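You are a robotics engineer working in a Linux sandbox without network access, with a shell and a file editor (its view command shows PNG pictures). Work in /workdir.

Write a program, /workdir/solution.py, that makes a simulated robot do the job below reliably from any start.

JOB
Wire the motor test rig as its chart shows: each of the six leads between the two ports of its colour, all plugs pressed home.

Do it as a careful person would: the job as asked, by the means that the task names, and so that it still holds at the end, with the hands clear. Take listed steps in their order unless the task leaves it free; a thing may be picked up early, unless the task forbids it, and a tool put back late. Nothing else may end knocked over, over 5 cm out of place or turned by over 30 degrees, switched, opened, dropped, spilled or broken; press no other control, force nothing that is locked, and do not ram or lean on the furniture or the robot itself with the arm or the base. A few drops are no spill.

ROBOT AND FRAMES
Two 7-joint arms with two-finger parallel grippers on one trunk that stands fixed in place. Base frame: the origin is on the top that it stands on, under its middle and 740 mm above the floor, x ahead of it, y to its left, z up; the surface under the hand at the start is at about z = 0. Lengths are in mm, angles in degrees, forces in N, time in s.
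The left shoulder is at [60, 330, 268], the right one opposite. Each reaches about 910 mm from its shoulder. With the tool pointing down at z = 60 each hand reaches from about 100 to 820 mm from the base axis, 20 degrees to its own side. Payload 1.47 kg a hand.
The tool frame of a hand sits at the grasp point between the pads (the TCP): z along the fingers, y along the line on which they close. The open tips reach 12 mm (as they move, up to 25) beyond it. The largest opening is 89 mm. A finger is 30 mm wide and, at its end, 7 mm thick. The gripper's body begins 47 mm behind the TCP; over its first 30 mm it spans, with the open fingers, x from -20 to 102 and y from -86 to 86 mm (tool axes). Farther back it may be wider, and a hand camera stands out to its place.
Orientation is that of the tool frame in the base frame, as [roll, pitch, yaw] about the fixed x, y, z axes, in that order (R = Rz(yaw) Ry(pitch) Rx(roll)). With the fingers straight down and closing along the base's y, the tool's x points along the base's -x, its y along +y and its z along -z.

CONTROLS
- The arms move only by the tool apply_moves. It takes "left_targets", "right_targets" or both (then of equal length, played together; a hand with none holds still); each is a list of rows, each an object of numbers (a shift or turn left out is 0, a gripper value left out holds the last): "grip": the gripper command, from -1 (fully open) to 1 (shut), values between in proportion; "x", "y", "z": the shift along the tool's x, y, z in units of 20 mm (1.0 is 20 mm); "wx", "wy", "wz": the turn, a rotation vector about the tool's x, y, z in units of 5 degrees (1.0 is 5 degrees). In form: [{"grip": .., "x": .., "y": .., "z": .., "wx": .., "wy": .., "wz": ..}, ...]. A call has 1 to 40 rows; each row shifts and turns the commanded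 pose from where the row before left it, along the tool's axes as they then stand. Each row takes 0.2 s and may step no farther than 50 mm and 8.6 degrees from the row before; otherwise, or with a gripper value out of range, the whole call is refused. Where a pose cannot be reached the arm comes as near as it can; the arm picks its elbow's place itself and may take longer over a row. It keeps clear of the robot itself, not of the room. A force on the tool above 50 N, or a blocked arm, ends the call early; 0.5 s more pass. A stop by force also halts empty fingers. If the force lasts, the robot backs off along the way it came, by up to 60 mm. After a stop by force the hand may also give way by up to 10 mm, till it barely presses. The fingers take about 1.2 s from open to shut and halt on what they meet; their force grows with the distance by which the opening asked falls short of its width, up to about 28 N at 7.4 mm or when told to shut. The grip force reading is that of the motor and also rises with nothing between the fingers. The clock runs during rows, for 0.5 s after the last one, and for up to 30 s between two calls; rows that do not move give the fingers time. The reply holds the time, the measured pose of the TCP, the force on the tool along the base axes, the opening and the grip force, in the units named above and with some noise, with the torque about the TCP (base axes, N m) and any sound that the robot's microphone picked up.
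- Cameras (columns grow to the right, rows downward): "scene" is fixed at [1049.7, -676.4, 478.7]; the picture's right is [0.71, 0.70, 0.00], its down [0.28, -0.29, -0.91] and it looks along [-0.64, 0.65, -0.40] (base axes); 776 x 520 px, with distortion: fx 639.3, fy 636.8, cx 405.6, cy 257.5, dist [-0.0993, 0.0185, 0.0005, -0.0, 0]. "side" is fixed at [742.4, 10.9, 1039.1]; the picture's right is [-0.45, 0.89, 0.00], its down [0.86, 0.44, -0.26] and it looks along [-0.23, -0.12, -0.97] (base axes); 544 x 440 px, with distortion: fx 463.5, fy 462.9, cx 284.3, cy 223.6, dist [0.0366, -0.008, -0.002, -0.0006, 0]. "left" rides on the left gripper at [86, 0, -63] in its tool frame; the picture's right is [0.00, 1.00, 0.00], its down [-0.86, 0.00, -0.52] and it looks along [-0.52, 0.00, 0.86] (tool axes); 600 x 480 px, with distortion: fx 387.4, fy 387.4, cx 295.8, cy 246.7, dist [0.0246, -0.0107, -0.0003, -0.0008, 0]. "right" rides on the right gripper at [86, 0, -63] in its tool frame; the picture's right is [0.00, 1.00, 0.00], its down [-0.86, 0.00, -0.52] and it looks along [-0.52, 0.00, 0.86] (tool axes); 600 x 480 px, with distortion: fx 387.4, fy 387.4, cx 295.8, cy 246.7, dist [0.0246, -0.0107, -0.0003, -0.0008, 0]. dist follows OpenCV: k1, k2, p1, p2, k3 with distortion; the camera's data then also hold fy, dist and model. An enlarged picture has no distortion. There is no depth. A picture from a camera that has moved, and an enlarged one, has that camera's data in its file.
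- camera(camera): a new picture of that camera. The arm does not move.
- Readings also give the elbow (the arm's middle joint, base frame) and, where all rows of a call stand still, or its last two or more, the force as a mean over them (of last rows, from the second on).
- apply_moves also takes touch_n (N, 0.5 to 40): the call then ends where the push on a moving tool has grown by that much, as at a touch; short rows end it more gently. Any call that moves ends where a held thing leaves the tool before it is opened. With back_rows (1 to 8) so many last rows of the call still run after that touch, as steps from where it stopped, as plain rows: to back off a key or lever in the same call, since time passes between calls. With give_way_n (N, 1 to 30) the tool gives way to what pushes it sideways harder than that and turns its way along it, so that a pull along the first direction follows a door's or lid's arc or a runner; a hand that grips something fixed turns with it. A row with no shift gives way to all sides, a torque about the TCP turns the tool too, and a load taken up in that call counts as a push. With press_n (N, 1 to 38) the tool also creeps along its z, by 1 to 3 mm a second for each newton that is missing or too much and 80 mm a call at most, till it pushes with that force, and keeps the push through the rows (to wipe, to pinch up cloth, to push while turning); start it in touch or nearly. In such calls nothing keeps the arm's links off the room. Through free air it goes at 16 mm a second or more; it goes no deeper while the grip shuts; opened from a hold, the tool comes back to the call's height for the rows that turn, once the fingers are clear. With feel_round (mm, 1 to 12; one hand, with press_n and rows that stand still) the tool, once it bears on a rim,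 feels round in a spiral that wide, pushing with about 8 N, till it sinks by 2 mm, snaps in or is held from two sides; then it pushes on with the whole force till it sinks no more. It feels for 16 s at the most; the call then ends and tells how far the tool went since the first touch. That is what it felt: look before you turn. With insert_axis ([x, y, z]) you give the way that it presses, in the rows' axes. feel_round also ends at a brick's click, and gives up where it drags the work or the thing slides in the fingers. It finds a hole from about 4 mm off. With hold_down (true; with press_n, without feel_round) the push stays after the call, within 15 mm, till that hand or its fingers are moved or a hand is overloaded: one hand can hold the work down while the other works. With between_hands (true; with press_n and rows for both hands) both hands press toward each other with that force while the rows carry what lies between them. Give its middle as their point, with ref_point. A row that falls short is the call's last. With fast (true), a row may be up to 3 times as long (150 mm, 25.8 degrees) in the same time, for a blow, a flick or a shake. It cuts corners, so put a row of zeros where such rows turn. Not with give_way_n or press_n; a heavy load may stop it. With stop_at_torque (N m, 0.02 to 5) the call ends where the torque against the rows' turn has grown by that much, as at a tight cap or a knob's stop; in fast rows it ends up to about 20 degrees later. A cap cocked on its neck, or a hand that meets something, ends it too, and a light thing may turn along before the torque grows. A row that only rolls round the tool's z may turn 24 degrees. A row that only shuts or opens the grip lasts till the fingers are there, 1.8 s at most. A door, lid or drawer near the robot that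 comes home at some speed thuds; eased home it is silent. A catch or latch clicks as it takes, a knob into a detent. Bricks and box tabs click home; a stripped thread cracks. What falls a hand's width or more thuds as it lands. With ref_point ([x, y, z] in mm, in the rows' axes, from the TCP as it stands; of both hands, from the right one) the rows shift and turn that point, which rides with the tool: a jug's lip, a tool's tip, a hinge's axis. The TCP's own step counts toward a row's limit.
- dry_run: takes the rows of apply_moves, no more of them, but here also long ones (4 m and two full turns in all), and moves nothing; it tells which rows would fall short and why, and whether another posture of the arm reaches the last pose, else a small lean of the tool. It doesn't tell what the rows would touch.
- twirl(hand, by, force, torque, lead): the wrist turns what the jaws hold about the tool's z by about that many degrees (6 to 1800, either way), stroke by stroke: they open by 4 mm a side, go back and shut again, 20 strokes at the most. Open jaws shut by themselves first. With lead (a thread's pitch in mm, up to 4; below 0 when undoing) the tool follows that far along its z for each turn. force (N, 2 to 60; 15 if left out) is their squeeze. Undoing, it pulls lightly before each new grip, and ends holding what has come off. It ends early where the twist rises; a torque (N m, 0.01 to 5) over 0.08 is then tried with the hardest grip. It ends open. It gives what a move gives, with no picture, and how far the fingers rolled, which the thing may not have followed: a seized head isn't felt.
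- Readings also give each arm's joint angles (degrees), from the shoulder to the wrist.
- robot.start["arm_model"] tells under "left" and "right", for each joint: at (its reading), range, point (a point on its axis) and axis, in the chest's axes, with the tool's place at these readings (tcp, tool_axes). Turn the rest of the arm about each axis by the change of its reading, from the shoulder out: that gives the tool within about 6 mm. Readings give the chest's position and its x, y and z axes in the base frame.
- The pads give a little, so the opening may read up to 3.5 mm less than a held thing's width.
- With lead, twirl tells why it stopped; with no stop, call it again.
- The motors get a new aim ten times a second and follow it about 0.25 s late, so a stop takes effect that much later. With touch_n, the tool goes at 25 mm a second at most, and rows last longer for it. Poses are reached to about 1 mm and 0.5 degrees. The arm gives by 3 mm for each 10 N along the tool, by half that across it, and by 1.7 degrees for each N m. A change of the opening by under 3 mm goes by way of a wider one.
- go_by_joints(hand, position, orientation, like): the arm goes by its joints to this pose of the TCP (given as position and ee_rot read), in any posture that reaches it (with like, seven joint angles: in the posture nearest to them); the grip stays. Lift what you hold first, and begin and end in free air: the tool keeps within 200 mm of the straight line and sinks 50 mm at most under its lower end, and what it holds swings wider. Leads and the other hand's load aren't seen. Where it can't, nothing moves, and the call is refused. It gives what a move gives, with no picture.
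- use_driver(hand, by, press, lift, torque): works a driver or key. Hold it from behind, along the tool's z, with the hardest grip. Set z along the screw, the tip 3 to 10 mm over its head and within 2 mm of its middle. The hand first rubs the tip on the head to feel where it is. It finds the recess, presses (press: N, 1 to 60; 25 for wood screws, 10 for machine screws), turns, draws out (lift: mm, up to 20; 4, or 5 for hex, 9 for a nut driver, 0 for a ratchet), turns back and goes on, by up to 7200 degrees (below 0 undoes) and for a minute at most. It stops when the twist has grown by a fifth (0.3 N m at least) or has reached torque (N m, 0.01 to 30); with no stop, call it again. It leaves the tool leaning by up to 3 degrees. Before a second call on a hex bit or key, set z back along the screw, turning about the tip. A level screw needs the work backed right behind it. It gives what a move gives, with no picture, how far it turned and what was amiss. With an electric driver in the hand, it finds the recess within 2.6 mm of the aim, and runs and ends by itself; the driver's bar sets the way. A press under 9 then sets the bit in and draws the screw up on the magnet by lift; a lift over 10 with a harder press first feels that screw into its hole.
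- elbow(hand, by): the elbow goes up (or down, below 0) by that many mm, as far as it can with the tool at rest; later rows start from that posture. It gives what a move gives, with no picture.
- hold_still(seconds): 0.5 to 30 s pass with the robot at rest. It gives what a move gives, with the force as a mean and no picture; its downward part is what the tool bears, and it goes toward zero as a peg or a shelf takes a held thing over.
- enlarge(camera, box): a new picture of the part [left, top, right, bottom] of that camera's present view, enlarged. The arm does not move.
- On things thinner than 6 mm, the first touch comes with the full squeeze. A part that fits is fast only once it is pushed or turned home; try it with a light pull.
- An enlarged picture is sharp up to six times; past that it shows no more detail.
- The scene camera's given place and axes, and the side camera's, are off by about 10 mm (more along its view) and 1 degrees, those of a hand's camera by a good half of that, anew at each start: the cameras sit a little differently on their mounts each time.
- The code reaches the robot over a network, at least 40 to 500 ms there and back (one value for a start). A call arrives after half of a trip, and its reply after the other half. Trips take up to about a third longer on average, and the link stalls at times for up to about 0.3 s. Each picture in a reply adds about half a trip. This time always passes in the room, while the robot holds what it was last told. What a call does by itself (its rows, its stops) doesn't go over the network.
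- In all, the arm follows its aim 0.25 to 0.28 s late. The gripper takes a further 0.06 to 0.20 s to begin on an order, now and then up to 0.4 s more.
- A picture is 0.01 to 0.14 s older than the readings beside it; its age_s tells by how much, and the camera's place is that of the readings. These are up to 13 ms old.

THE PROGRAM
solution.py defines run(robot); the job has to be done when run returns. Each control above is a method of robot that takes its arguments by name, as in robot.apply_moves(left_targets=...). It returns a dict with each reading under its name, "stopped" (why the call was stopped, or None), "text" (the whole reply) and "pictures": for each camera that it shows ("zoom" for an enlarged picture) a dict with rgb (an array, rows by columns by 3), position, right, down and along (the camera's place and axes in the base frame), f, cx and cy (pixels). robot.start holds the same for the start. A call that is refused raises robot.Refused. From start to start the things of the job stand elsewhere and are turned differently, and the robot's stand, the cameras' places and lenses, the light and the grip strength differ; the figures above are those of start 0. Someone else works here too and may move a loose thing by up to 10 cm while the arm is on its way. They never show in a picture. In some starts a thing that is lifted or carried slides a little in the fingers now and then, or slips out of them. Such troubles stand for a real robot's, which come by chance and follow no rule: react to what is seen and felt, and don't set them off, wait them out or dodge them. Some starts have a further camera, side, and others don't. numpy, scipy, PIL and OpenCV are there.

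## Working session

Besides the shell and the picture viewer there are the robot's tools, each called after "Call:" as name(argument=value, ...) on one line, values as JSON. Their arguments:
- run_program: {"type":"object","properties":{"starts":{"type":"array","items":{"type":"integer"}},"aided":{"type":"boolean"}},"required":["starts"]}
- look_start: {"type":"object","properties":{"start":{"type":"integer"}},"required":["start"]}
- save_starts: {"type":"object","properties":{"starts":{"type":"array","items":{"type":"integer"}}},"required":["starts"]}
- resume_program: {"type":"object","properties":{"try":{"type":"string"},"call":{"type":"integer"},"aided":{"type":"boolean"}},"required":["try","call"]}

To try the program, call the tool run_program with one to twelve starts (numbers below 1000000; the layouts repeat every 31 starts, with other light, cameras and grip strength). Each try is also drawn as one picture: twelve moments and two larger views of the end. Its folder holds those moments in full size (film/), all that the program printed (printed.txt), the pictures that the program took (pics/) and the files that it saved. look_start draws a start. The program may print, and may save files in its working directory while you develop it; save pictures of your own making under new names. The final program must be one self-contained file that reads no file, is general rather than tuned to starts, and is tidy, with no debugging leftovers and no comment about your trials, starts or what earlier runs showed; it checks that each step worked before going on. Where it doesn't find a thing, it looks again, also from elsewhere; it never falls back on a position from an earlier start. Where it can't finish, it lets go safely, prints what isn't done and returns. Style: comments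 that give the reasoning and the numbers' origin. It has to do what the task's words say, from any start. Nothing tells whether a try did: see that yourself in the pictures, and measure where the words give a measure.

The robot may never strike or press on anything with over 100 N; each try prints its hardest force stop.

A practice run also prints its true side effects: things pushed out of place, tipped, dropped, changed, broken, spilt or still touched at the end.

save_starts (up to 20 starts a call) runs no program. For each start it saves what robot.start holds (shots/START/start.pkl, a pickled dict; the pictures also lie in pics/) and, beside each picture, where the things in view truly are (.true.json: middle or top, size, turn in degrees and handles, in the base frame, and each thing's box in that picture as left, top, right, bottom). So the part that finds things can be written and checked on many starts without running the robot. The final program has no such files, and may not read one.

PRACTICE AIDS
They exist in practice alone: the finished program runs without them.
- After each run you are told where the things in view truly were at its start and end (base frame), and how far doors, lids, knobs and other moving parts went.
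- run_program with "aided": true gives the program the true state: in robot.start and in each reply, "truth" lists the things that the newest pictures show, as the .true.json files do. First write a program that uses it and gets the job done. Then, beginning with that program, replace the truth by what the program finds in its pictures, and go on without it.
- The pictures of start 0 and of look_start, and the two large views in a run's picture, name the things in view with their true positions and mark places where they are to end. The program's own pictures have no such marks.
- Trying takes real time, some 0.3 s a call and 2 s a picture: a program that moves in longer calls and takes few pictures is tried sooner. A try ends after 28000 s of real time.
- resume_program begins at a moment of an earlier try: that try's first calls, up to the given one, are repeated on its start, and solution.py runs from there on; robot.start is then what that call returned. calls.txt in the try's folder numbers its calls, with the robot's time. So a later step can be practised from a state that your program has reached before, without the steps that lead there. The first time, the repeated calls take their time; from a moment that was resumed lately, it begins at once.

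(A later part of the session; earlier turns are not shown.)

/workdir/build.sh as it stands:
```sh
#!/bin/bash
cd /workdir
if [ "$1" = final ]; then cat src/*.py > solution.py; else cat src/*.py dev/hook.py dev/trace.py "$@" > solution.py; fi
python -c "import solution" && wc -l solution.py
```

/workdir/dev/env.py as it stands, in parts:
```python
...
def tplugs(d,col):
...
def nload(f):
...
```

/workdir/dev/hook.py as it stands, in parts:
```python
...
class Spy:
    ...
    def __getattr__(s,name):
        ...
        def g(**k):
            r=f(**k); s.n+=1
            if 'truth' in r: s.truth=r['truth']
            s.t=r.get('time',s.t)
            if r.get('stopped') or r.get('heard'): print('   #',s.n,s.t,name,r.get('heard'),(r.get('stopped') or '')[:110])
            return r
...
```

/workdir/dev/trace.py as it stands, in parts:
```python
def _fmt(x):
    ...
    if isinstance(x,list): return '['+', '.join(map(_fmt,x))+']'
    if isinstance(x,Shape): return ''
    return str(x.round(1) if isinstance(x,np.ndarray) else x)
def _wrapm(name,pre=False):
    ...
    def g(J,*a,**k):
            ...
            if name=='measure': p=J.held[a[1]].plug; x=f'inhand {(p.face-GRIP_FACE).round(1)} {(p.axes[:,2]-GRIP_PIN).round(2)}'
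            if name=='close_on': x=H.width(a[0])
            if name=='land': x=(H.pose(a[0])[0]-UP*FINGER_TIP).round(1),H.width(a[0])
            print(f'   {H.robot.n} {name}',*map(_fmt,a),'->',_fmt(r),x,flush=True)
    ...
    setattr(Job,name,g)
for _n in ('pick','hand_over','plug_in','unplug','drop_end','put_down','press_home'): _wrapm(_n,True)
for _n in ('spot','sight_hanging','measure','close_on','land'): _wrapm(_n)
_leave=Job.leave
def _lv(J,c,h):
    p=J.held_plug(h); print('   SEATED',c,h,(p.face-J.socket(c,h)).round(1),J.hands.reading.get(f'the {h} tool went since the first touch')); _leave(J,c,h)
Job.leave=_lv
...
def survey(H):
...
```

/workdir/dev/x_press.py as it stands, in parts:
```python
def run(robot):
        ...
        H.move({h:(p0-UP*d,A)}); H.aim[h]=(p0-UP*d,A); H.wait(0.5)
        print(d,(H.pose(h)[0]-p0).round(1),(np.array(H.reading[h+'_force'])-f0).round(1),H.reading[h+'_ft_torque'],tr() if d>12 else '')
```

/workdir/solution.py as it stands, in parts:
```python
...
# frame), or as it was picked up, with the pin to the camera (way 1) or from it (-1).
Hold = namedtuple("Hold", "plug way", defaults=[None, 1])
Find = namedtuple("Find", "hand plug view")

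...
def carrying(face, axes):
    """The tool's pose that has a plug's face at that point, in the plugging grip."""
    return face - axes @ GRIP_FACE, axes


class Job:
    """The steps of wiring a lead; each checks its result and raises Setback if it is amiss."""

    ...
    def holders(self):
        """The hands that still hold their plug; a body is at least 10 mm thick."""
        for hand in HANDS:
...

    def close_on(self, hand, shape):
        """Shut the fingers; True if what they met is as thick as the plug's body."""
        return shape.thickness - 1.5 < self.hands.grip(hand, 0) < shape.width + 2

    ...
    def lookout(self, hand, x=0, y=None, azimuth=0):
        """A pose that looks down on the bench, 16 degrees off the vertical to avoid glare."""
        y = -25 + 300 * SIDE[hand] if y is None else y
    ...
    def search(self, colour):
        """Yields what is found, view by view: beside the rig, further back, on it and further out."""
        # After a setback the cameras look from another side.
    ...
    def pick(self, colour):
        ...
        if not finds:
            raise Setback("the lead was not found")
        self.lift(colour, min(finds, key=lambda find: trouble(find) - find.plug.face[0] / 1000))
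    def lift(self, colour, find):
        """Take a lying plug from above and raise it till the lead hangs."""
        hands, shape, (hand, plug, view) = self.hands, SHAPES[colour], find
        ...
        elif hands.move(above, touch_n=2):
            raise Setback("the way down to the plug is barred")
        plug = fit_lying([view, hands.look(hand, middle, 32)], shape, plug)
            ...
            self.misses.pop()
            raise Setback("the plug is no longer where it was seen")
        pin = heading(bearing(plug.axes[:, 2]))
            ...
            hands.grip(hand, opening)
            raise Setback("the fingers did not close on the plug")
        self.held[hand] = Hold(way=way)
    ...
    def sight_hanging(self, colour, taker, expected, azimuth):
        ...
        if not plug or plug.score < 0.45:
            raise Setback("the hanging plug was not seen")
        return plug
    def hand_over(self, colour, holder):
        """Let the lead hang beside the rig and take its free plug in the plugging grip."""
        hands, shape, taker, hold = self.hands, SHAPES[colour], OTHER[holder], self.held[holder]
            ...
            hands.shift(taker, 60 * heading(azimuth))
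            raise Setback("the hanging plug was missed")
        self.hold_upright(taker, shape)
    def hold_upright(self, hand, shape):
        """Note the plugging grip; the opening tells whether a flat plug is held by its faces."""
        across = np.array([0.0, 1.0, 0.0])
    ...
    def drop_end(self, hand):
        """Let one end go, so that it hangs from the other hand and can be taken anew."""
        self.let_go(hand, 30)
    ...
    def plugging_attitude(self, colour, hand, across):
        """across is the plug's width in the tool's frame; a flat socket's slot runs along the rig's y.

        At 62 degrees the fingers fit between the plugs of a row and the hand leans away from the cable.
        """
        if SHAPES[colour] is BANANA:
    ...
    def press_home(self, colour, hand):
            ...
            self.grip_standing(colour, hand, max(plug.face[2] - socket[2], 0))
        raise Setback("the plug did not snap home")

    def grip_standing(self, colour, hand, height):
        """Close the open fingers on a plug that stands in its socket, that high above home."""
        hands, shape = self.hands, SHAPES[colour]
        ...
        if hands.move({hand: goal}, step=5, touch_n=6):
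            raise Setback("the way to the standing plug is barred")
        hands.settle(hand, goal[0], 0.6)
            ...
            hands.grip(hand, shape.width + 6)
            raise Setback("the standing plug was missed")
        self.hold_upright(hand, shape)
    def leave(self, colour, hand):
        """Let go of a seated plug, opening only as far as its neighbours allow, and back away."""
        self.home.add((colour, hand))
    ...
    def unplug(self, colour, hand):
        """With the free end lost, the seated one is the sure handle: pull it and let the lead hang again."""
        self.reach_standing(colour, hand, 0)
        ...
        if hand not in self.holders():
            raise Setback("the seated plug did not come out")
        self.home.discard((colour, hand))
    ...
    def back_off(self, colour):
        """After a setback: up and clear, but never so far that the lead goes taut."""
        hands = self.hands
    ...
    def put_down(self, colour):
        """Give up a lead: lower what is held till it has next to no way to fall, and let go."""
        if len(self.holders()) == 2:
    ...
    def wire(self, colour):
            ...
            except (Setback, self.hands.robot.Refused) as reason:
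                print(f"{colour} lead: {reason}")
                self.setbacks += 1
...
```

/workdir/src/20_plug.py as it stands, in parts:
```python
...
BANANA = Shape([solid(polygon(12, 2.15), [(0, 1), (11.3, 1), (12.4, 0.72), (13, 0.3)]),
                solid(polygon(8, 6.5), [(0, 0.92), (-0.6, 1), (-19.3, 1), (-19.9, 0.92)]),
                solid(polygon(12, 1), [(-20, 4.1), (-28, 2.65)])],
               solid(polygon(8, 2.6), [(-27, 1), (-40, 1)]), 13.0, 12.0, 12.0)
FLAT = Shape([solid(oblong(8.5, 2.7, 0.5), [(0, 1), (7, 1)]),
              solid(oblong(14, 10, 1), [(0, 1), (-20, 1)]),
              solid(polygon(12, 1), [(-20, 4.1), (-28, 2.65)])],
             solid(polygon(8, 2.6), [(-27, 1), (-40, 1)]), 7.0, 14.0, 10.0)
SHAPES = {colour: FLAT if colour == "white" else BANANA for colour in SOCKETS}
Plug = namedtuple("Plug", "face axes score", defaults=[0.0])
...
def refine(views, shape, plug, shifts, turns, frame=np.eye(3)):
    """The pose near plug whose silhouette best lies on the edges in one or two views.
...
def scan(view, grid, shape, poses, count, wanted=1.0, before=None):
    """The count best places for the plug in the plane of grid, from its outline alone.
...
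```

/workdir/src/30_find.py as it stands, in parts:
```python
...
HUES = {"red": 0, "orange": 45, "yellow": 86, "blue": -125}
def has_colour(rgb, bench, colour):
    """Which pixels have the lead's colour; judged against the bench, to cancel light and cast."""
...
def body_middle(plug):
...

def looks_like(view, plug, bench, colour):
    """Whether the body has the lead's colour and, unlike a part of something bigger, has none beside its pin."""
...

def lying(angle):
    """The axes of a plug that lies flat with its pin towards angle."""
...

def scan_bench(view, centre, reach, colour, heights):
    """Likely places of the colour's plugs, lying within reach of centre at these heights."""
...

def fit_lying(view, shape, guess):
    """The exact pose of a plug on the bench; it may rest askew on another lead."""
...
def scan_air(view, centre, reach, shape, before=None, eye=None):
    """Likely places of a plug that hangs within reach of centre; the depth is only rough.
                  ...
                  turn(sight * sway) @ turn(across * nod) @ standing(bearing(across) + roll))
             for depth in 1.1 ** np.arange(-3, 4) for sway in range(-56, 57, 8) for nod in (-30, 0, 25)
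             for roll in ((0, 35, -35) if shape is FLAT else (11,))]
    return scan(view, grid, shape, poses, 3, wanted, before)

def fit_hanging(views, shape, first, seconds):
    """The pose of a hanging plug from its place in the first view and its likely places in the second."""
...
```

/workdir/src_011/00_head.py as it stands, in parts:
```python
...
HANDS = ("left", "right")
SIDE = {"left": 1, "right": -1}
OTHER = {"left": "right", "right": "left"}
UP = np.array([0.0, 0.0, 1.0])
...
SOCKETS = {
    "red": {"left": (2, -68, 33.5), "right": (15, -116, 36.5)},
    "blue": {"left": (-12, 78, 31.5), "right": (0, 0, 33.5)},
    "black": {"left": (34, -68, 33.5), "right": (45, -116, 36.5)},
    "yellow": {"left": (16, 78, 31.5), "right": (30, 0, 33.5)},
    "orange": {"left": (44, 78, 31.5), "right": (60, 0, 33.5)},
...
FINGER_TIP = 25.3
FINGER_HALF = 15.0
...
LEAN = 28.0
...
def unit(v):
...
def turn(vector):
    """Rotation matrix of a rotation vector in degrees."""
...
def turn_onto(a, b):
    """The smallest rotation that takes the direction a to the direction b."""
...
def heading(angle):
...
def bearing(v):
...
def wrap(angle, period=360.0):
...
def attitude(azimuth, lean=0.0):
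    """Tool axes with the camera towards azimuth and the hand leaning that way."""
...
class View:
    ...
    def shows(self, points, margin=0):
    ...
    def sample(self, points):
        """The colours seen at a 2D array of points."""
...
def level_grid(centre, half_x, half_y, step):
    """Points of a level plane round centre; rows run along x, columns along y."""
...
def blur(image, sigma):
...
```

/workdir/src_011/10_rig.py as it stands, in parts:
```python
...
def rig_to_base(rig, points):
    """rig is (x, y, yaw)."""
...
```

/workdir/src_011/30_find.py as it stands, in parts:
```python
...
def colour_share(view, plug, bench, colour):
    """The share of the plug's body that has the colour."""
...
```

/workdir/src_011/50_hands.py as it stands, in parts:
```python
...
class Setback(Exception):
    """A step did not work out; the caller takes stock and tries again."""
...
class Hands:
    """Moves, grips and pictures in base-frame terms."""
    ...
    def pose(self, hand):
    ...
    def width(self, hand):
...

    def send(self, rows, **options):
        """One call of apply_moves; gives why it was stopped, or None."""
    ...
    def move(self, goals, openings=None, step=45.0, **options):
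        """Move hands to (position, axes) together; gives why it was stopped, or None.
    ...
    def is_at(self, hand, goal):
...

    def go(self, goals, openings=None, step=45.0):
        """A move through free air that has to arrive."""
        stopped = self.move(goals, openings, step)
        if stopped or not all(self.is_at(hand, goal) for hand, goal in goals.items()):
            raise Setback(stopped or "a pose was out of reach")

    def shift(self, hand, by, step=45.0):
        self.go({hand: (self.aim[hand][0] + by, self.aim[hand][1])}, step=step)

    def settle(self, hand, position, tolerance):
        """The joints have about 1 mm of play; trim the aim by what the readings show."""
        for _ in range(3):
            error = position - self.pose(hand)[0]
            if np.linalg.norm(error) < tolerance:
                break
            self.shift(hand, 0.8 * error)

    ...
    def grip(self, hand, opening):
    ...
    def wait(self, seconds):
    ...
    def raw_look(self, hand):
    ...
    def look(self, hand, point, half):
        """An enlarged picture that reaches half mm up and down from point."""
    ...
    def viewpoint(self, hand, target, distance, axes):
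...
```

View /workdir/v/a.png

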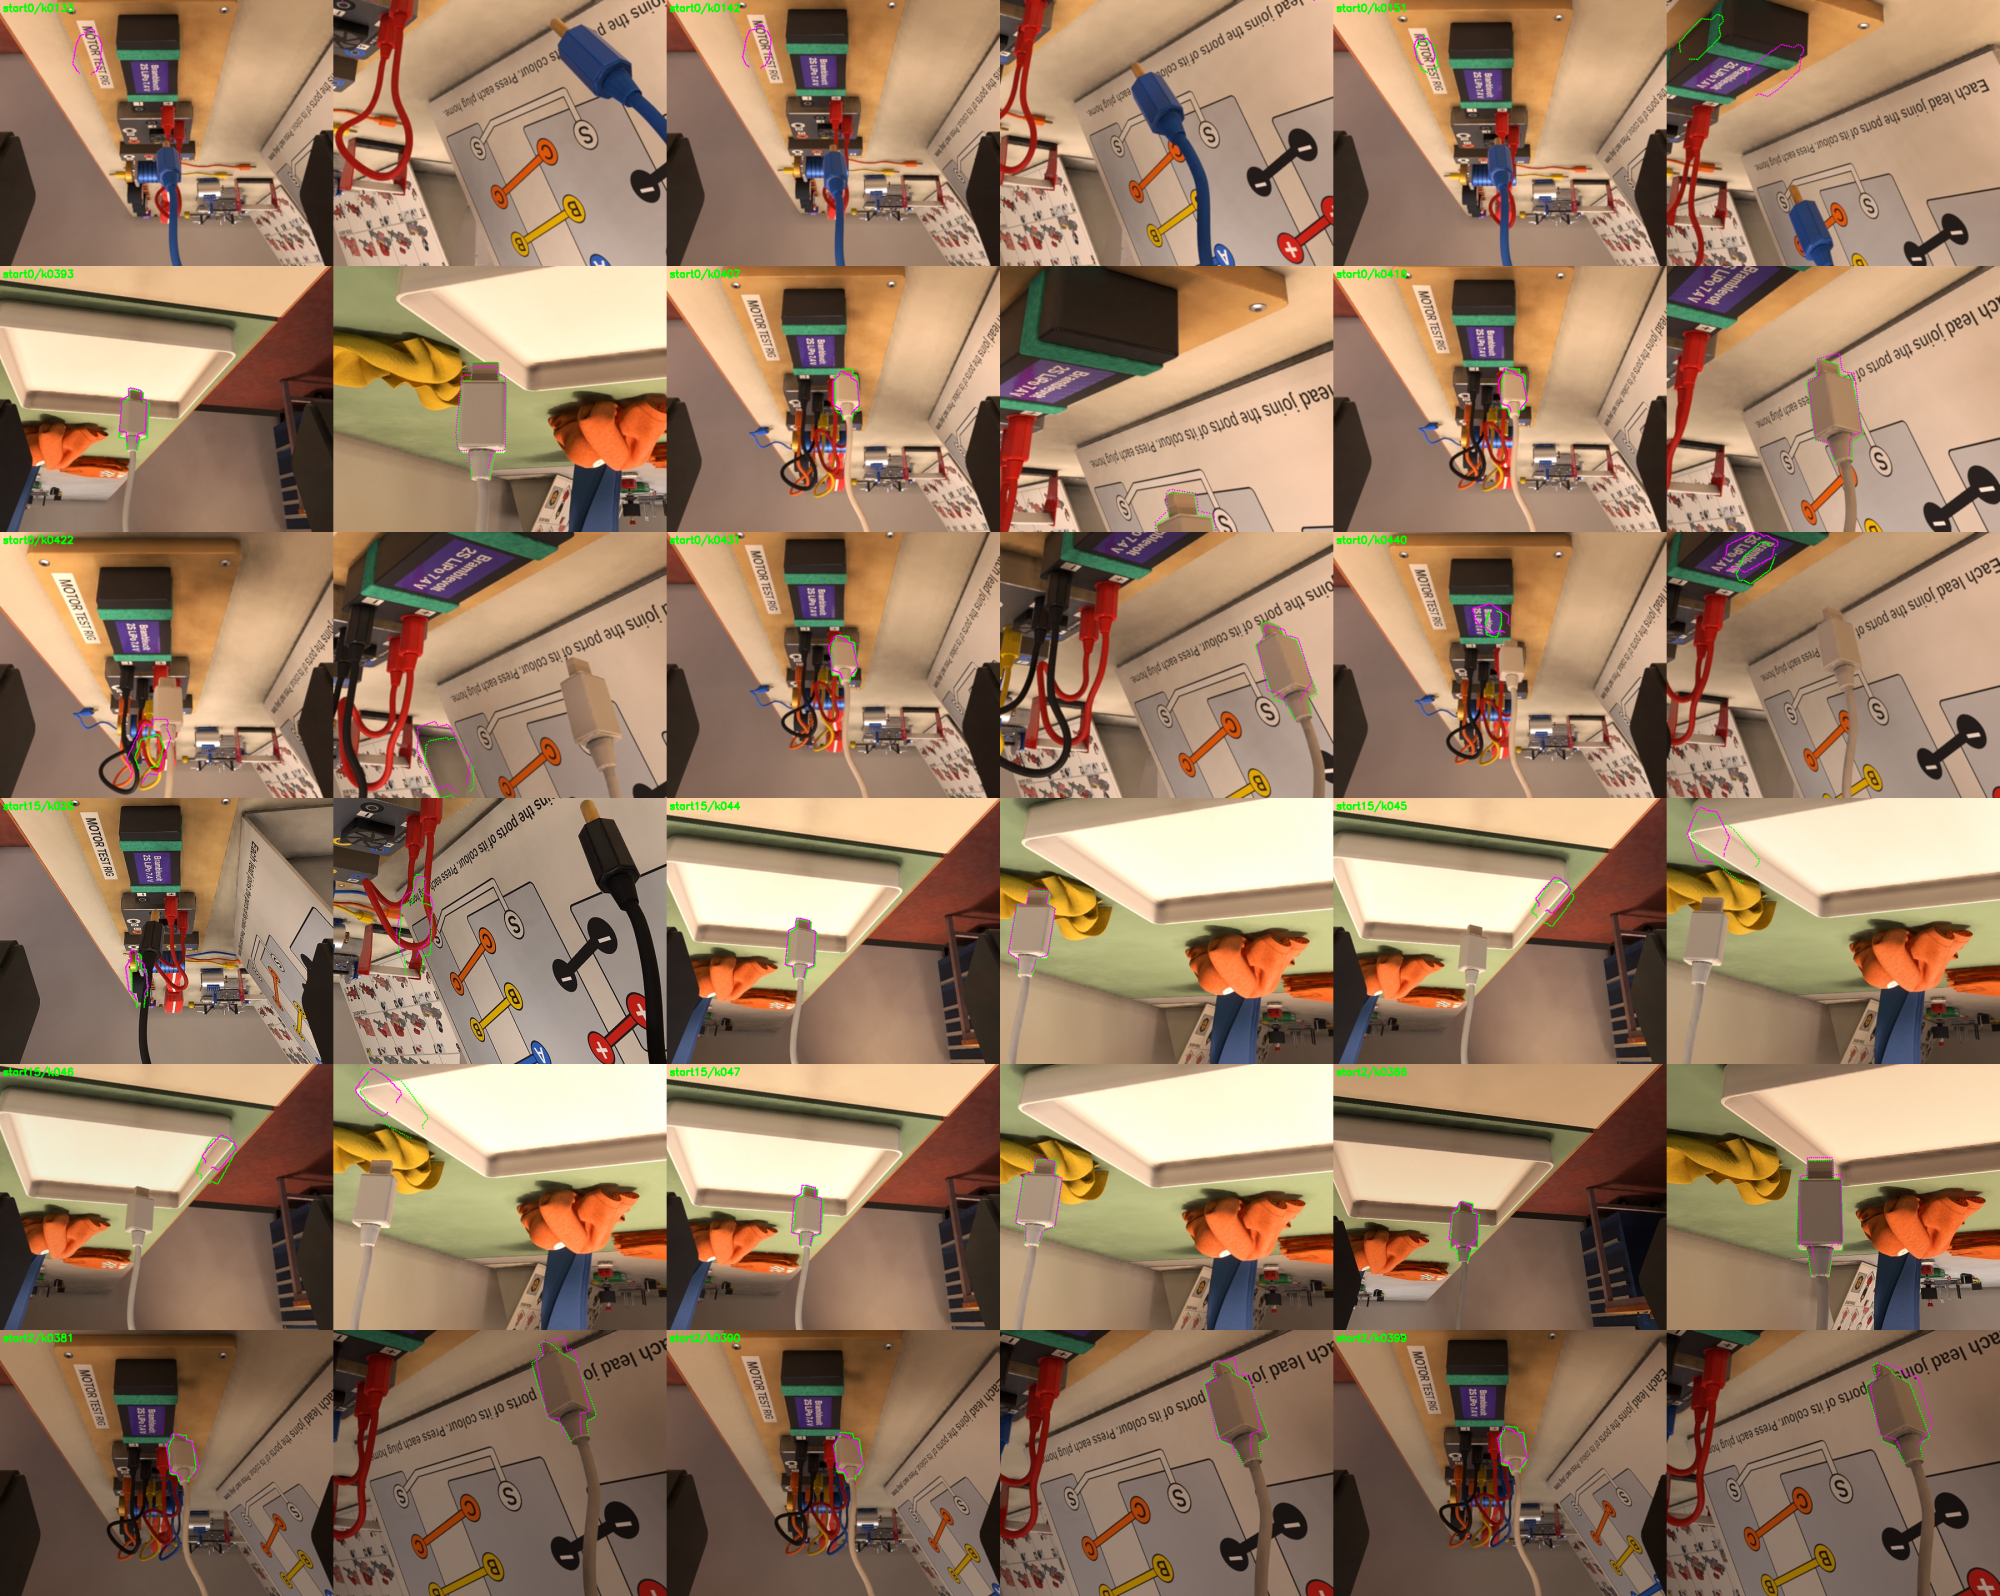

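```bash
cd /workdir; python - <<'EOF'
s=open('src/30_find.py').read()
s=s.replace("for nod in (-30, 0, 25)","for nod in (-15, 8, 30)")
s=s.replace("return scan(view, grid, shape, poses, 3, wanted, before)","return scan(view, grid, shape, poses, 4, wanted, before)")
a=s.index('def looks_like'); b=s.index('def lying')
s=s[:a]+'''def colour_share(view, plug, bench, colour, along=range(-17, -2), across=range(-4, 5)):
    """The share of a patch in the plug's frame, by default its body, that has the colour."""
    side = unit(np.cross(plug.axes[:, 2], plug.face - view.place))
    along, across = np.meshgrid(along, across)
    points = plug.face + along[..., None] * plug.axes[:, 2] + across[..., None] * side
    return has_colour(view.sample(points), bench, colour).mean()


def looks_like(view, plug, bench, colour):
    """Whether the body has the lead's colour and, unlike a part of something bigger, none beside its pin."""
    return colour_share(view, plug, bench, colour) > 0.5 and (
        colour not in HUES or colour_share(view, plug, bench, colour, range(6, 16), (-7, -5, 5, 7)) < 0.4)


def hue_fits(view, plug, bench, colour):
    """A check for plugs in the hands' shade, where black and white only show by their lack of hue."""
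    shares = {name: colour_share(view, plug, bench, name) for name in HUES}
    return shares[colour] > 0.4 if colour in HUES else max(shares.values()) < 0.5


'''+s[b:]
a=s.index('def scan_bench'); b=s.index('def fit_lying')
s=s[:a]+'''def scan_bench(view, centre, half, colour, heights, tint):
    """Likely places of the colour's plugs, lying within half of centre at these heights.

    tint is the bench's colour; its brightness here is taken from the view, and given back with it.
    """
    grid = level_grid(centre, half, 1.1 * half, 1.0)
    top = view.sample(grid)
    bench = tint * np.percentile(top[view.shows(grid)].sum(axis=-1), 60) / tint.sum()
    coloured = has_colour(top, bench, colour).astype(np.float32)
    # A plug is a small patch of its colour, unlike the motor or the model car; only white is like the bench.
    wanted = blur(coloured, 2.5) * (1 if colour == "white" else np.clip(2.5 - 2.5 * blur(coloured, 9), 0, 1))
    sight = (centre - view.place) / (centre - view.place)[2]
    poses = [Plug(centre + sight * (height - centre[2]), lying(angle))
             for height in heights for angle in np.arange(0, 360, 7.5)]
    return scan(view, grid, SHAPES[colour], poses, 4, wanted), bench


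'''+s[b:]
open('src/30_find.py','w').write(s)

s=open('src/50_hands.py').read()
a=s.index('    def go(self'); b=s.index('    def shift(')
s=s[:a]+'''    def go(self, goals, openings=None, step=45.0):
        """A move through free air that has to arrive; an arm that had to shift its elbow gets a second go."""
        for _ in range(2):
            stopped = self.move(goals, openings, step)
            if stopped:
                raise Setback(stopped)
            if all(self.is_at(hand, goal) for hand, goal in goals.items()):
                return
        raise Setback("a pose was out of reach")

    def probe(self, hand, by, force, step=5.0):
        """A shift that ends where it meets that force; True if it did."""
        position, axes = self.aim[hand]
        return bool(self.move({hand: (position + by, axes)}, step=step, touch_n=force))

'''+s[b:]
s=s.replace('''    def send(self, rows''','''    def force(self, hand):
        return np.array(self.reading[hand + "_force"], float)

    def heard(self, sound, since):
        return any(sound in sounds for sounds in self.sounds[since:])

    def send(self, rows''')
open('src/50_hands.py','w').write(s)
EOF
cat > src/70_job.py <<'EOF'


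# ------------------------------------------------------------------ the job

# The middle of the rig's board along the rig's y, from the same pictures as the sockets.
RIG_MIDDLE = -32
# So many setbacks on one lead, and it is left till the others are done.
MAX_SETBACKS = 10

# A plug held for plugging, in the tool's frame: upright when the hand leans by
# LEAN, with its face 3.5 mm lower than the lowest corner of the fingers.
GRIP_PIN = np.array([math.sin(math.radians(LEAN)), 0, math.cos(math.radians(LEAN))])
GRIP_FACE = np.array([8, 0, FINGER_TIP]) + GRIP_PIN * ((FINGER_HALF - 8) * GRIP_PIN[0] + 3.5)

# How a hand holds a plug: for plugging (then plug is its pose in the tool's
# frame), or as it was picked up, with the pin to the camera (way 1) or from it (-1).
Hold = namedtuple("Hold", "plug way", defaults=[None, 1])
Find = namedtuple("Find", "hand plug")

# Where a free plug is taken.  place is in the rig's frame, with y from the rig's middle
# towards the holder's side: just past the board, and high enough for the taker's camera
# to clear what stands below it.  The cable is stiff, so the holder stands off from the
# plug by offset (towards its camera, across, up); it leans where it has to reach far.
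# The taker looks from two azimuths, and its wrist can come from anywhere within sides.
Hang = namedtuple("Hang", "place offset lean views sides")
HANG_FROM_LEVEL = Hang((-8, 250, 160), (88, 0, 205), 0, (98, 68), (60, 95))
HANG_FROM_UPRIGHT = Hang((25, -235, 104), (60, 28, 156), 15, (22, 55), (15, 120))


def carrying(face, axes):
    """The tool's pose that has a plug's face at that point, in the plugging grip."""
    return face - axes @ GRIP_FACE, axes


def lean_of(axes):
    return math.degrees(math.asin(-axes[2, 0]))


class Job:
    """The steps of wiring a lead; each checks its result and raises Setback if it is amiss."""

    def __init__(self, hands, rig):
        self.hands = hands
        self.rig = rig
        self.held = dict.fromkeys(HANDS)
        self.home = set()
        self.misses = []
        self.setbacks = 0
        self.tint = {}

    def at(self, x, y, z):
        return rig_to_base(self.rig, [x, y, z])

    def on_rig(self, point):
        return (point - self.at(0, 0, 0)) @ turn(UP * self.rig[2])

    def socket(self, colour, hand):
        return self.at(*SOCKETS[colour][hand])

    def seated(self, colour):
        return [hand for hand in HANDS if (colour, hand) in self.home]

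    def holders(self):
        """The hands that still hold their plug; a body is at least 10 mm thick."""
        for hand in HANDS:
            if self.held[hand] and self.hands.width(hand) < 8.5:
                self.held[hand] = None
        return [hand for hand in HANDS if self.held[hand]]

    def still_holding(self, *hands):
        if not set(hands) <= set(self.holders()):
            raise Setback("a plug slipped out of the fingers")

    def close_on(self, hand, shape):
        """Shut the fingers; True if what they met is as thick as the plug's body."""
        return shape.thickness - 1.5 < self.hands.grip(hand, 0) < shape.width + 2

    def let_go(self, hand, opening):
        self.held[hand] = None
        self.hands.grip(hand, opening)

    # ---- finding a lead and picking it up

    def lookout(self, hand, y=None, azimuth=0):
        """A pose that looks down on the bench, 16 degrees off the vertical to avoid glare."""
        y = RIG_MIDDLE + 300 * SIDE[hand] if y is None else y
        return self.hands.viewpoint(hand, self.at(0, y, 6), 350, attitude(azimuth, -15))

    def learn_tint(self, hand):
        """Most of what a hand sees from its lookout is bare bench."""
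        view = self.hands.raw_look(hand)
        self.tint[hand] = np.median(view.sample(level_grid(self.at(-20, RIG_MIDDLE + 290 * SIDE[hand], 0),
                                                           130, 70, 4)), axis=(0, 1))

    def spot(self, hand, colour, centre, half, heights):
        """The colour's plugs round a place on the bench, best first, each confirmed in a close picture."""
        whole = self.hands.look(hand, centre, half)
        guesses, bench = scan_bench(whole, centre, half, colour, heights, self.tint[hand])
        finds = []
        for guess in guesses:
            if guess.score < max(0.2, 0.75 * guesses[0].score):
                break
            if any(np.linalg.norm(np.cross(body_middle(guess) - body_middle(find.plug), whole.axes[2])) < 15
                   for find in finds if find.plug.score > 0.8):
                continue
            view = whole if half < 50 else self.hands.look(hand, body_middle(guess), 32)
            plug = fit_lying(view, SHAPES[colour], guess)
            if plug.score > (0.6 if self.setbacks < 3 else 0.5) and looks_like(view, plug, bench, colour):
                finds.append(Find(hand, plug))
        return sorted(finds, key=lambda find: -find.plug.score)

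    def search(self, colour):
        """Yields what is found, view by view: beside the rig, further back, on it and further out."""
        # After a setback the cameras look from another side.
        azimuth = (0, 25, -25)[self.setbacks % 3]
        self.hands.go({hand: self.lookout(hand, azimuth=azimuth) for hand in HANDS}, dict.fromkeys(HANDS, 89))
        for hand in set(HANDS) - set(self.tint):
            self.learn_tint(hand)
        # The side nearer to the lead's sockets is the likelier one.
        order = sorted(HANDS, key=lambda hand: -SIDE[hand] * (SOCKETS[colour]["right"][1] - RIG_MIDDLE))
        for x, half in ((30, 140), (-160, 120)):
            for hand in order:
                yield self.spot(hand, colour, self.at(x, RIG_MIDDLE + 300 * SIDE[hand], 6), half, [6])
        for y in (-170, 110, -25, -500, 450):
            hand = "left" if y > 0 else "right"
            self.hands.go({hand: self.lookout(hand, y, azimuth), OTHER[hand]: self.lookout(OTHER[hand])})
            yield self.spot(hand, colour, self.at(10, y, 6), 140, [6, 16, 42, 60])

    @staticmethod
    def picking_attitude(plug):
        """Fingers astride the plug, with the camera over its pin (way 1) unless that points to the rear."""
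        way = 1 if abs(bearing(plug.axes[:, 2])) < 105 else -1
        return attitude(bearing(way * plug.axes[:, 2])), way

    def near_chart(self, plug):
        """Whether a hand over this plug may touch the chart, which is 400 mm wide and leans back behind the rig."""
        body = [[x, y, 0] for x in (-45, 102) for y in (-86, 0, 86)] @ self.picking_attitude(plug)[0].T
        corners = self.on_rig(body_middle(plug) + body)
        return bool(np.any((corners[:, 0] < -70) & (np.abs(corners[:, 1] - RIG_MIDDLE) < 230)))

    def misses_at(self, plug):
        return sum(np.linalg.norm((body_middle(plug) - miss)[:2]) < 25 for miss in self.misses)

    def pick(self, colour):
        def trouble(find):
            return self.misses_at(find.plug) + 3.5 * self.near_chart(find.plug) + 2 * (find.plug.score < 0.7)

        finds = []
        for more in self.search(colour):
            finds += more
            if any(trouble(find) < 2 for find in finds):
                break
        if not finds:
            raise Setback("the lead was not found")
        # Of two plugs alike, the one to the front is further from the chart.
        self.lift(colour, *min(finds, key=lambda find: trouble(find) - find.plug.score - find.plug.face[0] / 1000))

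    def look_down_on(self, colour, hand, plug):
        """Bring the hand 80 mm over a plug and find it anew: from afar, its height is only a guess."""
        hands, middle, axes = self.hands, body_middle(plug), self.picking_attitude(plug)[0]
        wary = self.near_chart(plug)
        hands.go({hand: (np.r_[middle[:2], 290 if wary else 200], axes), OTHER[hand]: self.lookout(OTHER[hand])},
                 {hand: SHAPES[colour].width + 7})
        if hands.move({hand: (middle + UP * 80, axes)}, **({"touch_n": 1.5} if wary or middle[2] > 25 else {})):
            raise Setback("the way down to the plug is barred")
        heights = [height for height in (6, 14, 26, 40, 52, 66) if abs(height - middle[2]) < 32]
        finds = self.spot(hand, colour, middle, 45, heights or [6])
        if not finds:
            raise Setback("the plug is no longer where it was seen")
        return finds[0].plug

    def lift(self, colour, hand, plug):
        """Take a lying plug from above and raise it till the lead hangs."""
        hands, shape = self.hands, SHAPES[colour]
        # A plug that was missed before is gripped further back or forward: something lies beside it.
        back = (-1, 8, -8)[self.misses_at(plug) % 3]
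        self.misses.append(body_middle(plug))
        plug = self.look_down_on(colour, hand, plug)
        (axes, way), pin = self.picking_attitude(plug), heading(bearing(plug.axes[:, 2]))
        middle = body_middle(plug) - back * pin
        hands.go({hand: (middle + UP * 50, axes)})
        hands.settle(hand, middle + UP * 50, 0.8)
        self.straddle(hand, max(middle[2] - shape.thickness / 2, 0))
        if not self.close_on(hand, shape):
            hands.grip(hand, shape.width + 7)
            raise Setback("the fingers did not close on the plug")
        self.held[hand] = Hold(way=way)
        self.misses.pop()
        # Rising back along the cable peels the lead off the bench instead of dragging it.
        top = hands.aim[hand][0] - 60 * pin
        top[0], top[2] = max(top[0], min(middle[0], self.rig[0])), 320
        hands.shift(hand, UP * 15)
        hands.go({hand: (top, axes)}, step=30)

    def straddle(self, hand, floor):
        """Lower the finger tips on both sides of a plug that lies at the height of floor."""
        hands = self.hands
        for slides_left in (2, 1, 0):
            if not hands.probe(hand, UP * (floor - 5 + FINGER_TIP - hands.aim[hand][0][2]), 3):
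                return
            # Tips that stand on a single cable (5 mm) still reach the plug's flanks.
            if hands.pose(hand)[0][2] - FINGER_TIP < floor + 5.5 or not slides_left:
                break
            # One finger stands on the board or on crossed leads; under some 8 N the torque tells which.
            # That finger then pushes the plug out by its own width and the gap, and steps down beside it.
            hands.shift(hand, -UP * 2.5)
            hands.wait(0.5)
            axes = hands.pose(hand)[1]
            force, torque = hands.force(hand) @ axes, np.array(hands.reading[hand + "_ft_torque"]) @ axes
            side = -math.copysign(1, 1000 * torque[0] + FINGER_TIP * force[1])
            hands.shift(hand, UP * 3.7)
            hands.probe(hand, -13 * side * axes[:, 1], 4)
        hands.shift(hand, UP * 0.8)

    # ---- taking the hanging plug

    def present(self, colour, holder, hang, spin):
        """Hang the lead in front of the other hand; gives its free plug's pose from two views."""
        hands, shape, taker = self.hands, SHAPES[colour], OTHER[holder]
        place = self.at(hang.place[0], RIG_MIDDLE + hang.place[1] * SIDE[holder], hang.place[2])
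        away = 70 * SIDE[holder] + spin
        position = place + turn(UP * away) @ (hang.offset * np.array([1, SIDE[holder], 1]))
        first, second = (azimuth * SIDE[taker] for azimuth in hang.views)
        # The lead comes in a little more than a plug's length too low, and is then raised:
        # against any background, the plug's edges are the ones that are new.
        rise = UP * 24
        hands.go({holder: (position - rise, attitude(wrap(away + 90 * (self.held[holder].way - 1)), hang.lean)),
                  taker: carrying(place + 130 * heading(first) + UP * 60, attitude(first, LEAN))},
                 {taker: 89}, step=30)
        hands.go({taker: carrying(place + 80 * heading(first), attitude(first, LEAN))})
        before = hands.look(taker, place + UP * 8, 80)
        hands.shift(holder, rise, step=10)
        hands.wait(0.5 + min(self.setbacks, 2))
        self.still_holding(holder)
        views = [hands.look(taker, place + UP * 8, 80)]
        seen = [plug for plug in scan_air(views[0], place + UP * 8, 62, shape, before=before)
                if hue_fits(views[0], plug, self.tint[taker], colour)]
        for guess in seen[:2]:
            hands.go({taker: carrying(guess.face + 70 * heading(second), attitude(second, LEAN))})
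            views[1:] = [hands.look(taker, body_middle(guess), 48)]
            plug = fit_hanging(views, shape, guess, scan_air(views[1], body_middle(guess), 40, shape, eye=views[0].place))
            if plug.score > 0.58:
                return plug
        raise Setback("the hanging plug was not seen")

    def choose_side(self, colour, holder):
        """Present the free plug so that it can be taken well; gives it with the taker's azimuth."""
        hang, side = HANG_FROM_UPRIGHT if self.held[holder].plug else HANG_FROM_LEVEL, SIDE[OTHER[holder]]
        low, high = sorted(side * np.array(hang.sides))
        # After a setback the lead is turned a little, for another background and another reach.
        spin = (0, 15, -15)[self.setbacks % 3]
        if SHAPES[colour] is BANANA:
            plug = self.present(colour, holder, hang, spin)
            # A plug that hangs askew is met from the side on which it neither nears nor flees the hand.
            return plug, min(np.arange(low, high + 1), key=lambda azimuth: (
                abs(plug.axes[:, 2] @ heading(azimuth)) + abs(azimuth - side * hang.views[1]) / 230))
        # A flat plug is met square, by its narrow sides.  The cable bends about the plug's
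        # width, so that is across the holder, and the holder has to face the taker.
        spin += 0 if self.held[holder].plug else 40 * SIDE[holder]
        for _ in range(3):
            plug = self.present(colour, holder, hang, spin)
            square = bearing(turn_onto(plug.axes[:, 2], -UP) @ plug.axes[:, 0]) + 90
            twist = wrap(square - (low + high) / 2, 180)
            if abs(twist) < (high - low) / 2 or self.held[holder].plug:
                break
            spin = wrap(spin - twist, 180)
        # Where the holder can't turn it so, the plug's wide faces have to do.
        return plug, (low + high) / 2 + (twist if abs(twist) < (high - low) / 2 else wrap(twist, 90))

    def hand_over(self, colour, holder):
        """Let the lead hang beside the rig and take its free plug in the plugging grip."""
        hands, shape, taker = self.hands, SHAPES[colour], OTHER[holder]
        plug, azimuth = self.choose_side(colour, holder)
        # The fingers square up what tilt is left between them, so the hand follows only half of that.
        across = heading(azimuth + 90)
        pin = unit(plug.axes[:, 2] - 0.5 * (plug.axes[:, 2] @ across) * across)
        face, axes = body_middle(plug) + 10 * pin, turn_onto(-UP, pin) @ attitude(azimuth, LEAN)
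        hands.go({taker: carrying(face + 55 * heading(azimuth), axes)}, {taker: 44})
        hands.go({taker: carrying(face, axes)}, step=20)
        hands.settle(taker, carrying(face, axes)[0], 0.8)
        if not self.close_on(taker, shape):
            hands.grip(taker, 44)
            hands.shift(taker, 60 * heading(azimuth))
            raise Setback("the hanging plug was missed")
        self.hold_upright(taker, shape)

    def hold_upright(self, hand, shape):
        """Note the plugging grip; the opening tells whether a flat plug is held by its faces."""
        across = np.array([0.0, 1.0, 0.0])
        if shape is FLAT and self.hands.width(hand) < (FLAT.width + FLAT.thickness) / 2:
            across = np.cross(across, GRIP_PIN)
        self.held[hand] = Hold(Plug(GRIP_FACE, np.stack([across, np.cross(GRIP_PIN, across), GRIP_PIN], axis=1)))

    def drop_end(self, hand):
        """Let one end go, so that it hangs from the other hand and can be taken anew."""
        self.let_go(hand, 30)
        apart = self.hands.aim[hand][0] - self.hands.aim[OTHER[hand]][0]
        self.hands.shift(hand, UP * 35 + 30 * heading(bearing(apart)))

    # ---- plugging

    def held_plug(self, hand):
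        (position, axes), plug = self.hands.pose(hand), self.held[hand].plug
        return Plug(position + axes @ plug.face, axes @ plug.axes)

    def measure(self, colour, hand):
        """The held plug's pose as both cameras see it, as it may have slid or turned between the pads."""
        shape, (position, axes), guess = SHAPES[colour], self.hands.pose(hand), self.held_plug(hand)
        views = [self.hands.look(camera, guess.face, 28) for camera in HANDS]
        slides = [np.zeros(3)] + [9 * axes @ heading(angle)[[0, 2, 1]] for angle in range(0, 360, 60)]
        plug = guess._replace(score=0.0)
        for slide, pitch in [(slide, pitch) for pitch in (0, 13, -13, 28, -28) for slide in slides]:
            turned = turn(axes[:, 1] * pitch) @ guess.axes
            fit = refine(views, shape, Plug(body_middle(guess) + slide + 10 * turned[:, 2], turned),
                         (2.5, 0.7, 2.5), (2, 5, 2), axes)
            plug = max(plug, fit, key=lambda plug: plug.score)
            if plug.score > 0.6:
                break
        if plug.score > 0.4:
            self.held[hand] = Hold(Plug(axes.T @ (plug.face - position), axes.T @ plug.axes))
        return plug

    def plugging_attitude(self, colour, hand, across=(0, 1, 0)):
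        """across is the plug's width in the tool's frame; a flat socket's slot runs along the rig's y.

        At 62 degrees the fingers fit between the plugs of a row and the hand leans away from the cable.
        """
        if SHAPES[colour] is BANANA:
            return attitude(62 * SIDE[hand], LEAN)
        return attitude(self.rig[2] + (0 if abs(across[1]) > 0.7 else 90 * SIDE[hand]), LEAN)

    def hover(self, colour, hand):
        """Bring the held plug over its socket, with the other hand's camera (and plug) beside it."""
        other, socket = OTHER[hand], self.socket(colour, hand)
        axes = self.plugging_attitude(colour, hand, self.held[hand].plug.axes[:, 0])
        above, watching = socket + UP * 31, attitude(45 * SIDE[other], LEAN)
        holders = self.holders()
        beside = socket + ([12, 110 * SIDE[other], 60] if other in holders else [35, 135 * SIDE[other], 105])
        if other in holders:
            # Both plugs first go to where they are clear of the standing leads, which arch 100 mm over the sockets.
            over = np.array([25, 0, 100])
            self.hands.go({hand: carrying(above + over, axes), other: carrying(beside + over, watching)}, step=30)
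            self.still_holding(*holders)
        self.hands.go({hand: carrying(above, axes), other: carrying(beside, watching)}, step=30)
        self.still_holding(*holders)

    def plug_in(self, colour, hand):
        """Square the held plug up over its socket and press it home."""
        hands, shape, socket = self.hands, SHAPES[colour], self.socket(colour, hand)
        self.hover(colour, hand)
        plug = self.measure(colour, hand)
        square = turn_onto(plug.axes[:, 2], -UP)
        if shape is FLAT:
            square = turn(UP * wrap(self.rig[2] + 90 - bearing(square @ plug.axes[:, 0]), 180)) @ square
        axes = square @ hands.pose(hand)[1]
        # Leaning 5 degrees more than usual brings the camera close to the motor; the socket forgives 7 more.
        excess = max(lean_of(axes) - LEAN - 5, 0)
        axes = turn(-excess * heading(bearing(axes[:, 0]) + 90)) @ axes
        held = self.held[hand].plug
        tip = axes @ (held.face + shape.pin * held.axes[:, 2])
        fingers = FINGER_TIP * axes[2, 2] - FINGER_HALF * abs(axes[2, 0])
        if plug.score <= 0.4 or excess > 7 or lean_of(axes) < 5 or fingers - tip[2] < 6:
            self.drop_end(hand)
            raise Setback("the plug does not sit right in the fingers")
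        hands.go({hand: (socket + UP * 3 - tip, axes)}, step=10)
        hands.settle(hand, socket + UP * 3 - tip, 0.5)
        self.still_holding(hand)
        start = len(hands.sounds)
        self.enter(colour, hand)
        if not self.press_home(colour, hand, start):
            raise Setback("the plug did not snap home")
        self.leave(colour, hand)

    def height_over_home(self, colour, hand):
        return self.held_plug(hand).face[2] - self.socket(colour, hand)[2]

    def enter(self, colour, hand):
        """Put the tip, now 3 mm over the socket, into it.  A tip on the rim stays put and meets some 10 N."""
        hands, pin = self.hands, SHAPES[colour].pin
        hands.move({hand: (hands.aim[hand][0] - UP * 7.5, hands.aim[hand][1])}, step=3)
        if self.height_over_home(colour, hand) > pin - 1.7:
            down = [float(v) for v in hands.aim[hand][1].T @ -UP]
            hands.send({hand: [{}] * 10}, press_n=10, feel_round=3, insert_axis=down)
            hands.aim[hand] = hands.pose(hand)
            if self.height_over_home(colour, hand) > pin - 2:
                raise Setback("the plug did not find its socket")

    def press_home(self, colour, hand, start):
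        """Press a plug that has entered till it snaps in; True if that was heard since the sound number start.

        The catch, 4 mm short of home, takes up to 15 N.  The arm gives by 0.43 mm
        for each N, so an aim 8 mm past home presses with 28 N there and 19 N at home.
        """
        hands = self.hands
        for regrips_left in (2, 1, 0):
            depth = self.height_over_home(colour, hand) + 8 + hands.aim[hand][0][2] - hands.pose(hand)[0][2]
            hands.probe(hand, -UP * depth, 25, step=3)
            hands.wait(0.5)
            if hands.heard("snap", start) or not regrips_left:
                break
            # It binds, has slid up the fingers, or the fingers have landed: a new grip frees all three.
            self.relax(hand)
            hands.grip(hand, hands.width(hand) + 5.5)
            self.grip_standing(colour, hand, 4)
        self.relax(hand)
        return hands.heard("snap", start)

    def relax(self, hand):
        """Take the push off, or the fingers would spring down as they open."""
        self.hands.move({hand: (self.hands.pose(hand)[0], self.hands.aim[hand][1])})

    def grip_standing(self, colour, hand, height):
        """Close the open fingers on a plug that stands in its socket, that high above home."""
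        hands, shape = self.hands, SHAPES[colour]
        across = self.held[hand].plug.axes[:, 0] if self.held[hand] else (0, 1, 0)
        goal = carrying(self.socket(colour, hand) + UP * height, self.plugging_attitude(colour, hand, across))
        self.held[hand] = None
        if hands.move({hand: goal}, step=5, touch_n=6):
            raise Setback("the way to the standing plug is barred")
        hands.settle(hand, goal[0], 0.6)
        if not self.close_on(hand, shape):
            hands.grip(hand, shape.width + 6)
            raise Setback("the standing plug was missed")
        self.hold_upright(hand, shape)

    def leave(self, colour, hand):
        """Let go of a seated plug, opening only as far as its neighbours allow, and back away."""
        self.home.add((colour, hand))
        self.let_go(hand, self.hands.width(hand) + 5.5)
        self.hands.shift(hand, -45 * self.hands.aim[hand][1][:, 2])
        self.hands.shift(hand, np.array([0, 40 * SIDE[hand], 90]))

    def reach_standing(self, colour, hand, height):
        axes = self.plugging_attitude(colour, hand)
        position = carrying(self.socket(colour, hand) + UP * height - 45 * axes[:, 2], axes)[0]
        self.hands.go({hand: (position + [0, 40 * SIDE[hand], 100], axes), OTHER[hand]: self.lookout(OTHER[hand])},
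                      {hand: SHAPES[colour].width + 8})
        self.hands.go({hand: (position, axes)})
        self.grip_standing(colour, hand, height)

    def unplug(self, colour, hand):
        """With the free end lost, the seated one is the sure handle: pull it and let the lead hang again."""
        self.reach_standing(colour, hand, 0)
        self.hands.shift(hand, UP * 25, step=4)
        if hand not in self.holders():
            raise Setback("the seated plug did not come out")
        self.home.discard((colour, hand))
        self.hands.shift(hand, UP * 240, step=25)

    # ---- the order of the steps

    def next_step(self, colour):
        holders, seated = self.holders(), self.seated(colour)
        if seated and holders:
            self.plug_in(colour, holders[0])
        elif seated:
            self.unplug(colour, seated[0])
        elif not holders:
            self.pick(colour)
        elif len(holders) == 1:
            self.hand_over(colour, holders[0])
        elif all(self.held[hand].plug for hand in HANDS):
            # The controller's end goes first, while there is most room round it.
            self.plug_in(colour, min(HANDS, key=lambda hand: abs(SOCKETS[colour][hand][1] - RIG_MIDDLE)))
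        else:
            self.drop_end(next(hand for hand in HANDS if not self.held[hand].plug))

    def back_off(self, colour):
        """After a setback: up and clear, but never so far that the lead goes taut."""
        hands = self.hands
        hands.wait(1)
        holders = self.holders()
        tethered = len(holders) == 2 or self.seated(colour)
        for hand in sorted(HANDS, key=lambda hand: hand in holders):
            position, axes = hands.aim[hand] = hands.pose(hand)
            if hand not in holders and hands.width(hand) < 16:
                hands.grip(hand, 18)
            height = 220 if hand not in holders else 100 if tethered else 250
            if position[2] < height:
                hands.move({hand: (np.r_[position[:2], height], axes)}, step=25)

    def put_down(self, colour):
        """Give up a lead: lower what is held till it has next to no way to fall, and let go."""
        if len(self.holders()) == 2:
            self.let_go("left", 30)
        for hand in self.holders():
            if not self.seated(colour):
                self.hands.move({OTHER[hand]: self.lookout(OTHER[hand])})
                self.hands.move({hand: (self.at(-30, RIG_MIDDLE + 290 * SIDE[hand], 330), attitude(0))}, step=30)
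                self.hands.move({hand: (self.at(60, RIG_MIDDLE + 290 * SIDE[hand], 55), attitude(0))}, touch_n=3)
            self.let_go(hand, 30)
        self.back_off(colour)

    def wire(self, colour):
        self.setbacks, self.misses = 0, []
        while len(self.seated(colour)) < 2:
            try:
                self.next_step(colour)
            except (Setback, self.hands.robot.Refused) as reason:
                print(f"{colour} lead: {reason}")
                self.setbacks += 1
                self.back_off(colour)
                if self.setbacks >= MAX_SETBACKS:
                    return self.put_down(colour)


def run(robot):
    hands = Hands(robot)
    job = Job(hands, survey(hands))
    for colour in SOCKETS:
        job.wire(colour)
    hands.move({hand: job.lookout(hand) for hand in HANDS})
    print("seated:", len(job.home))
EOF
python - <<'EOF'
t=open('/workdir/dev/trace.py').read()
t=t.replace("if name=='land'","if name=='straddle'").replace("('spot','sight_hanging','measure','close_on','land')","('spot','present','measure','close_on','straddle','enter','press_home')").replace(",'put_down','press_home')",",'put_down','grip_standing')")
t=t.replace("    if isinstance(x,Shape): return ''","    if isinstance(x,(Shape,Hang)): return ''")
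t=t.replace("            if name=='close_on'","            if name=='enter': x=round(J.height_over_home(*a),1),H.force(a[1])\n            if name=='close_on'")
t=t.replace(",J.hands.reading.get(f'the {h} tool went since the first touch'))",",J.hands.force(h),J.hands.robot.t)")
open('/workdir/dev/trace.py','w').write(t)
h=open('/workdir/dev/hook.py').read()
h=h.replace("(r.get('stopped') or '')[:110])","(r.get('stopped') or '')[:75])")
open('/workdir/dev/hook.py','w').write(h)
EOF
cat > dev/few.py <<'EOF'
MAX_SETBACKS=5
_wire=Job.wire
def _w(J,c):
    _wire(J,c)
    if c=='white':
        H=J.hands; mid=J.at(25,RIG_MIDDLE,45)
        for off,dist,az,lean in ((60,230,60,15),(90,230,15,20)):
            H.go({h:H.viewpoint(h,mid+[0,off*SIDE[h],0],dist,attitude(az*SIDE[h],lean)) for h in HANDS},dict.fromkeys(HANDS,89))
            for h in HANDS:
                for y in (78,0) if h=='left' else (-68,-100): H.look(h,J.at(30,y,45),55)
Job.wire=_w
_r2=run
def run(robot):
    _r2(robot)
    for i in range(22): print('.'*70)
EOF
./build.sh dev/few.py
python - <<'EOF'
exec(open('/workdir/dev/env.py').read())
import re
# hue check on hanging plugs, using truth
for run in glob.glob('runs/011_*'):
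    fs=sorted(glob.glob(run+'/k*_spot_*.pkl')); tint=np.median(nload(fs[0])['v'].rgb,axis=(0,1))
    out=[]
    for f in sorted(glob.glob(run+'/k*_sight_hanging_*.pkl')):
        d=nload(f)
        for col in ('red','orange','yellow','blue','black'):
            for t in tplugs(d,col):
                if 80<t.face[2]<200 and d['v'].shows(body_middle(t),30): out.append((col[:3],round(float(colour_share(d['v'],t,tint,col)),1),int(hue_fits(d['v'],t,tint,col))))
    print(run,' '.join(f'{a}{b}{"" if c else "!"}' for a,b,c in out))
EOF
```

```text
1399 solution.py
runs/011_start15 red1.0 red1.0 red1.0 red1.0 bla1.0 bla1.0 bla1.0 bla1.0 bla1.0 bla0.9 yel1.0 yel1.0 yel1.0 yel1.0 ora1.0 ora1.0 ora1.0 ora1.0
runs/011_start0 red1.0 red1.0 red1.0 red1.0 blu1.0 blu1.0 blu1.0 blu1.0 blu1.0 blu0.8 blu1.0 blu0.8 blu1.0 blu0.8 bla1.0 bla1.0 bla1.0 bla1.0 yel1.0 yel1.0 yel1.0 yel1.0 ora1.0 blu1.0 blu0.8 ora1.0 blu0.3! ora1.0 blu0.9 ora1.0 ora1.0
runs/011_start2 red1.0 red1.0 red1.0 red1.0 blu1.0 blu1.0 blu1.0 blu1.0 bla1.0 bla1.0 bla1.0 bla1.0 yel1.0 yel1.0 yel1.0 yel1.0 ora1.0 ora1.0 ora1.0 ora1.0
```

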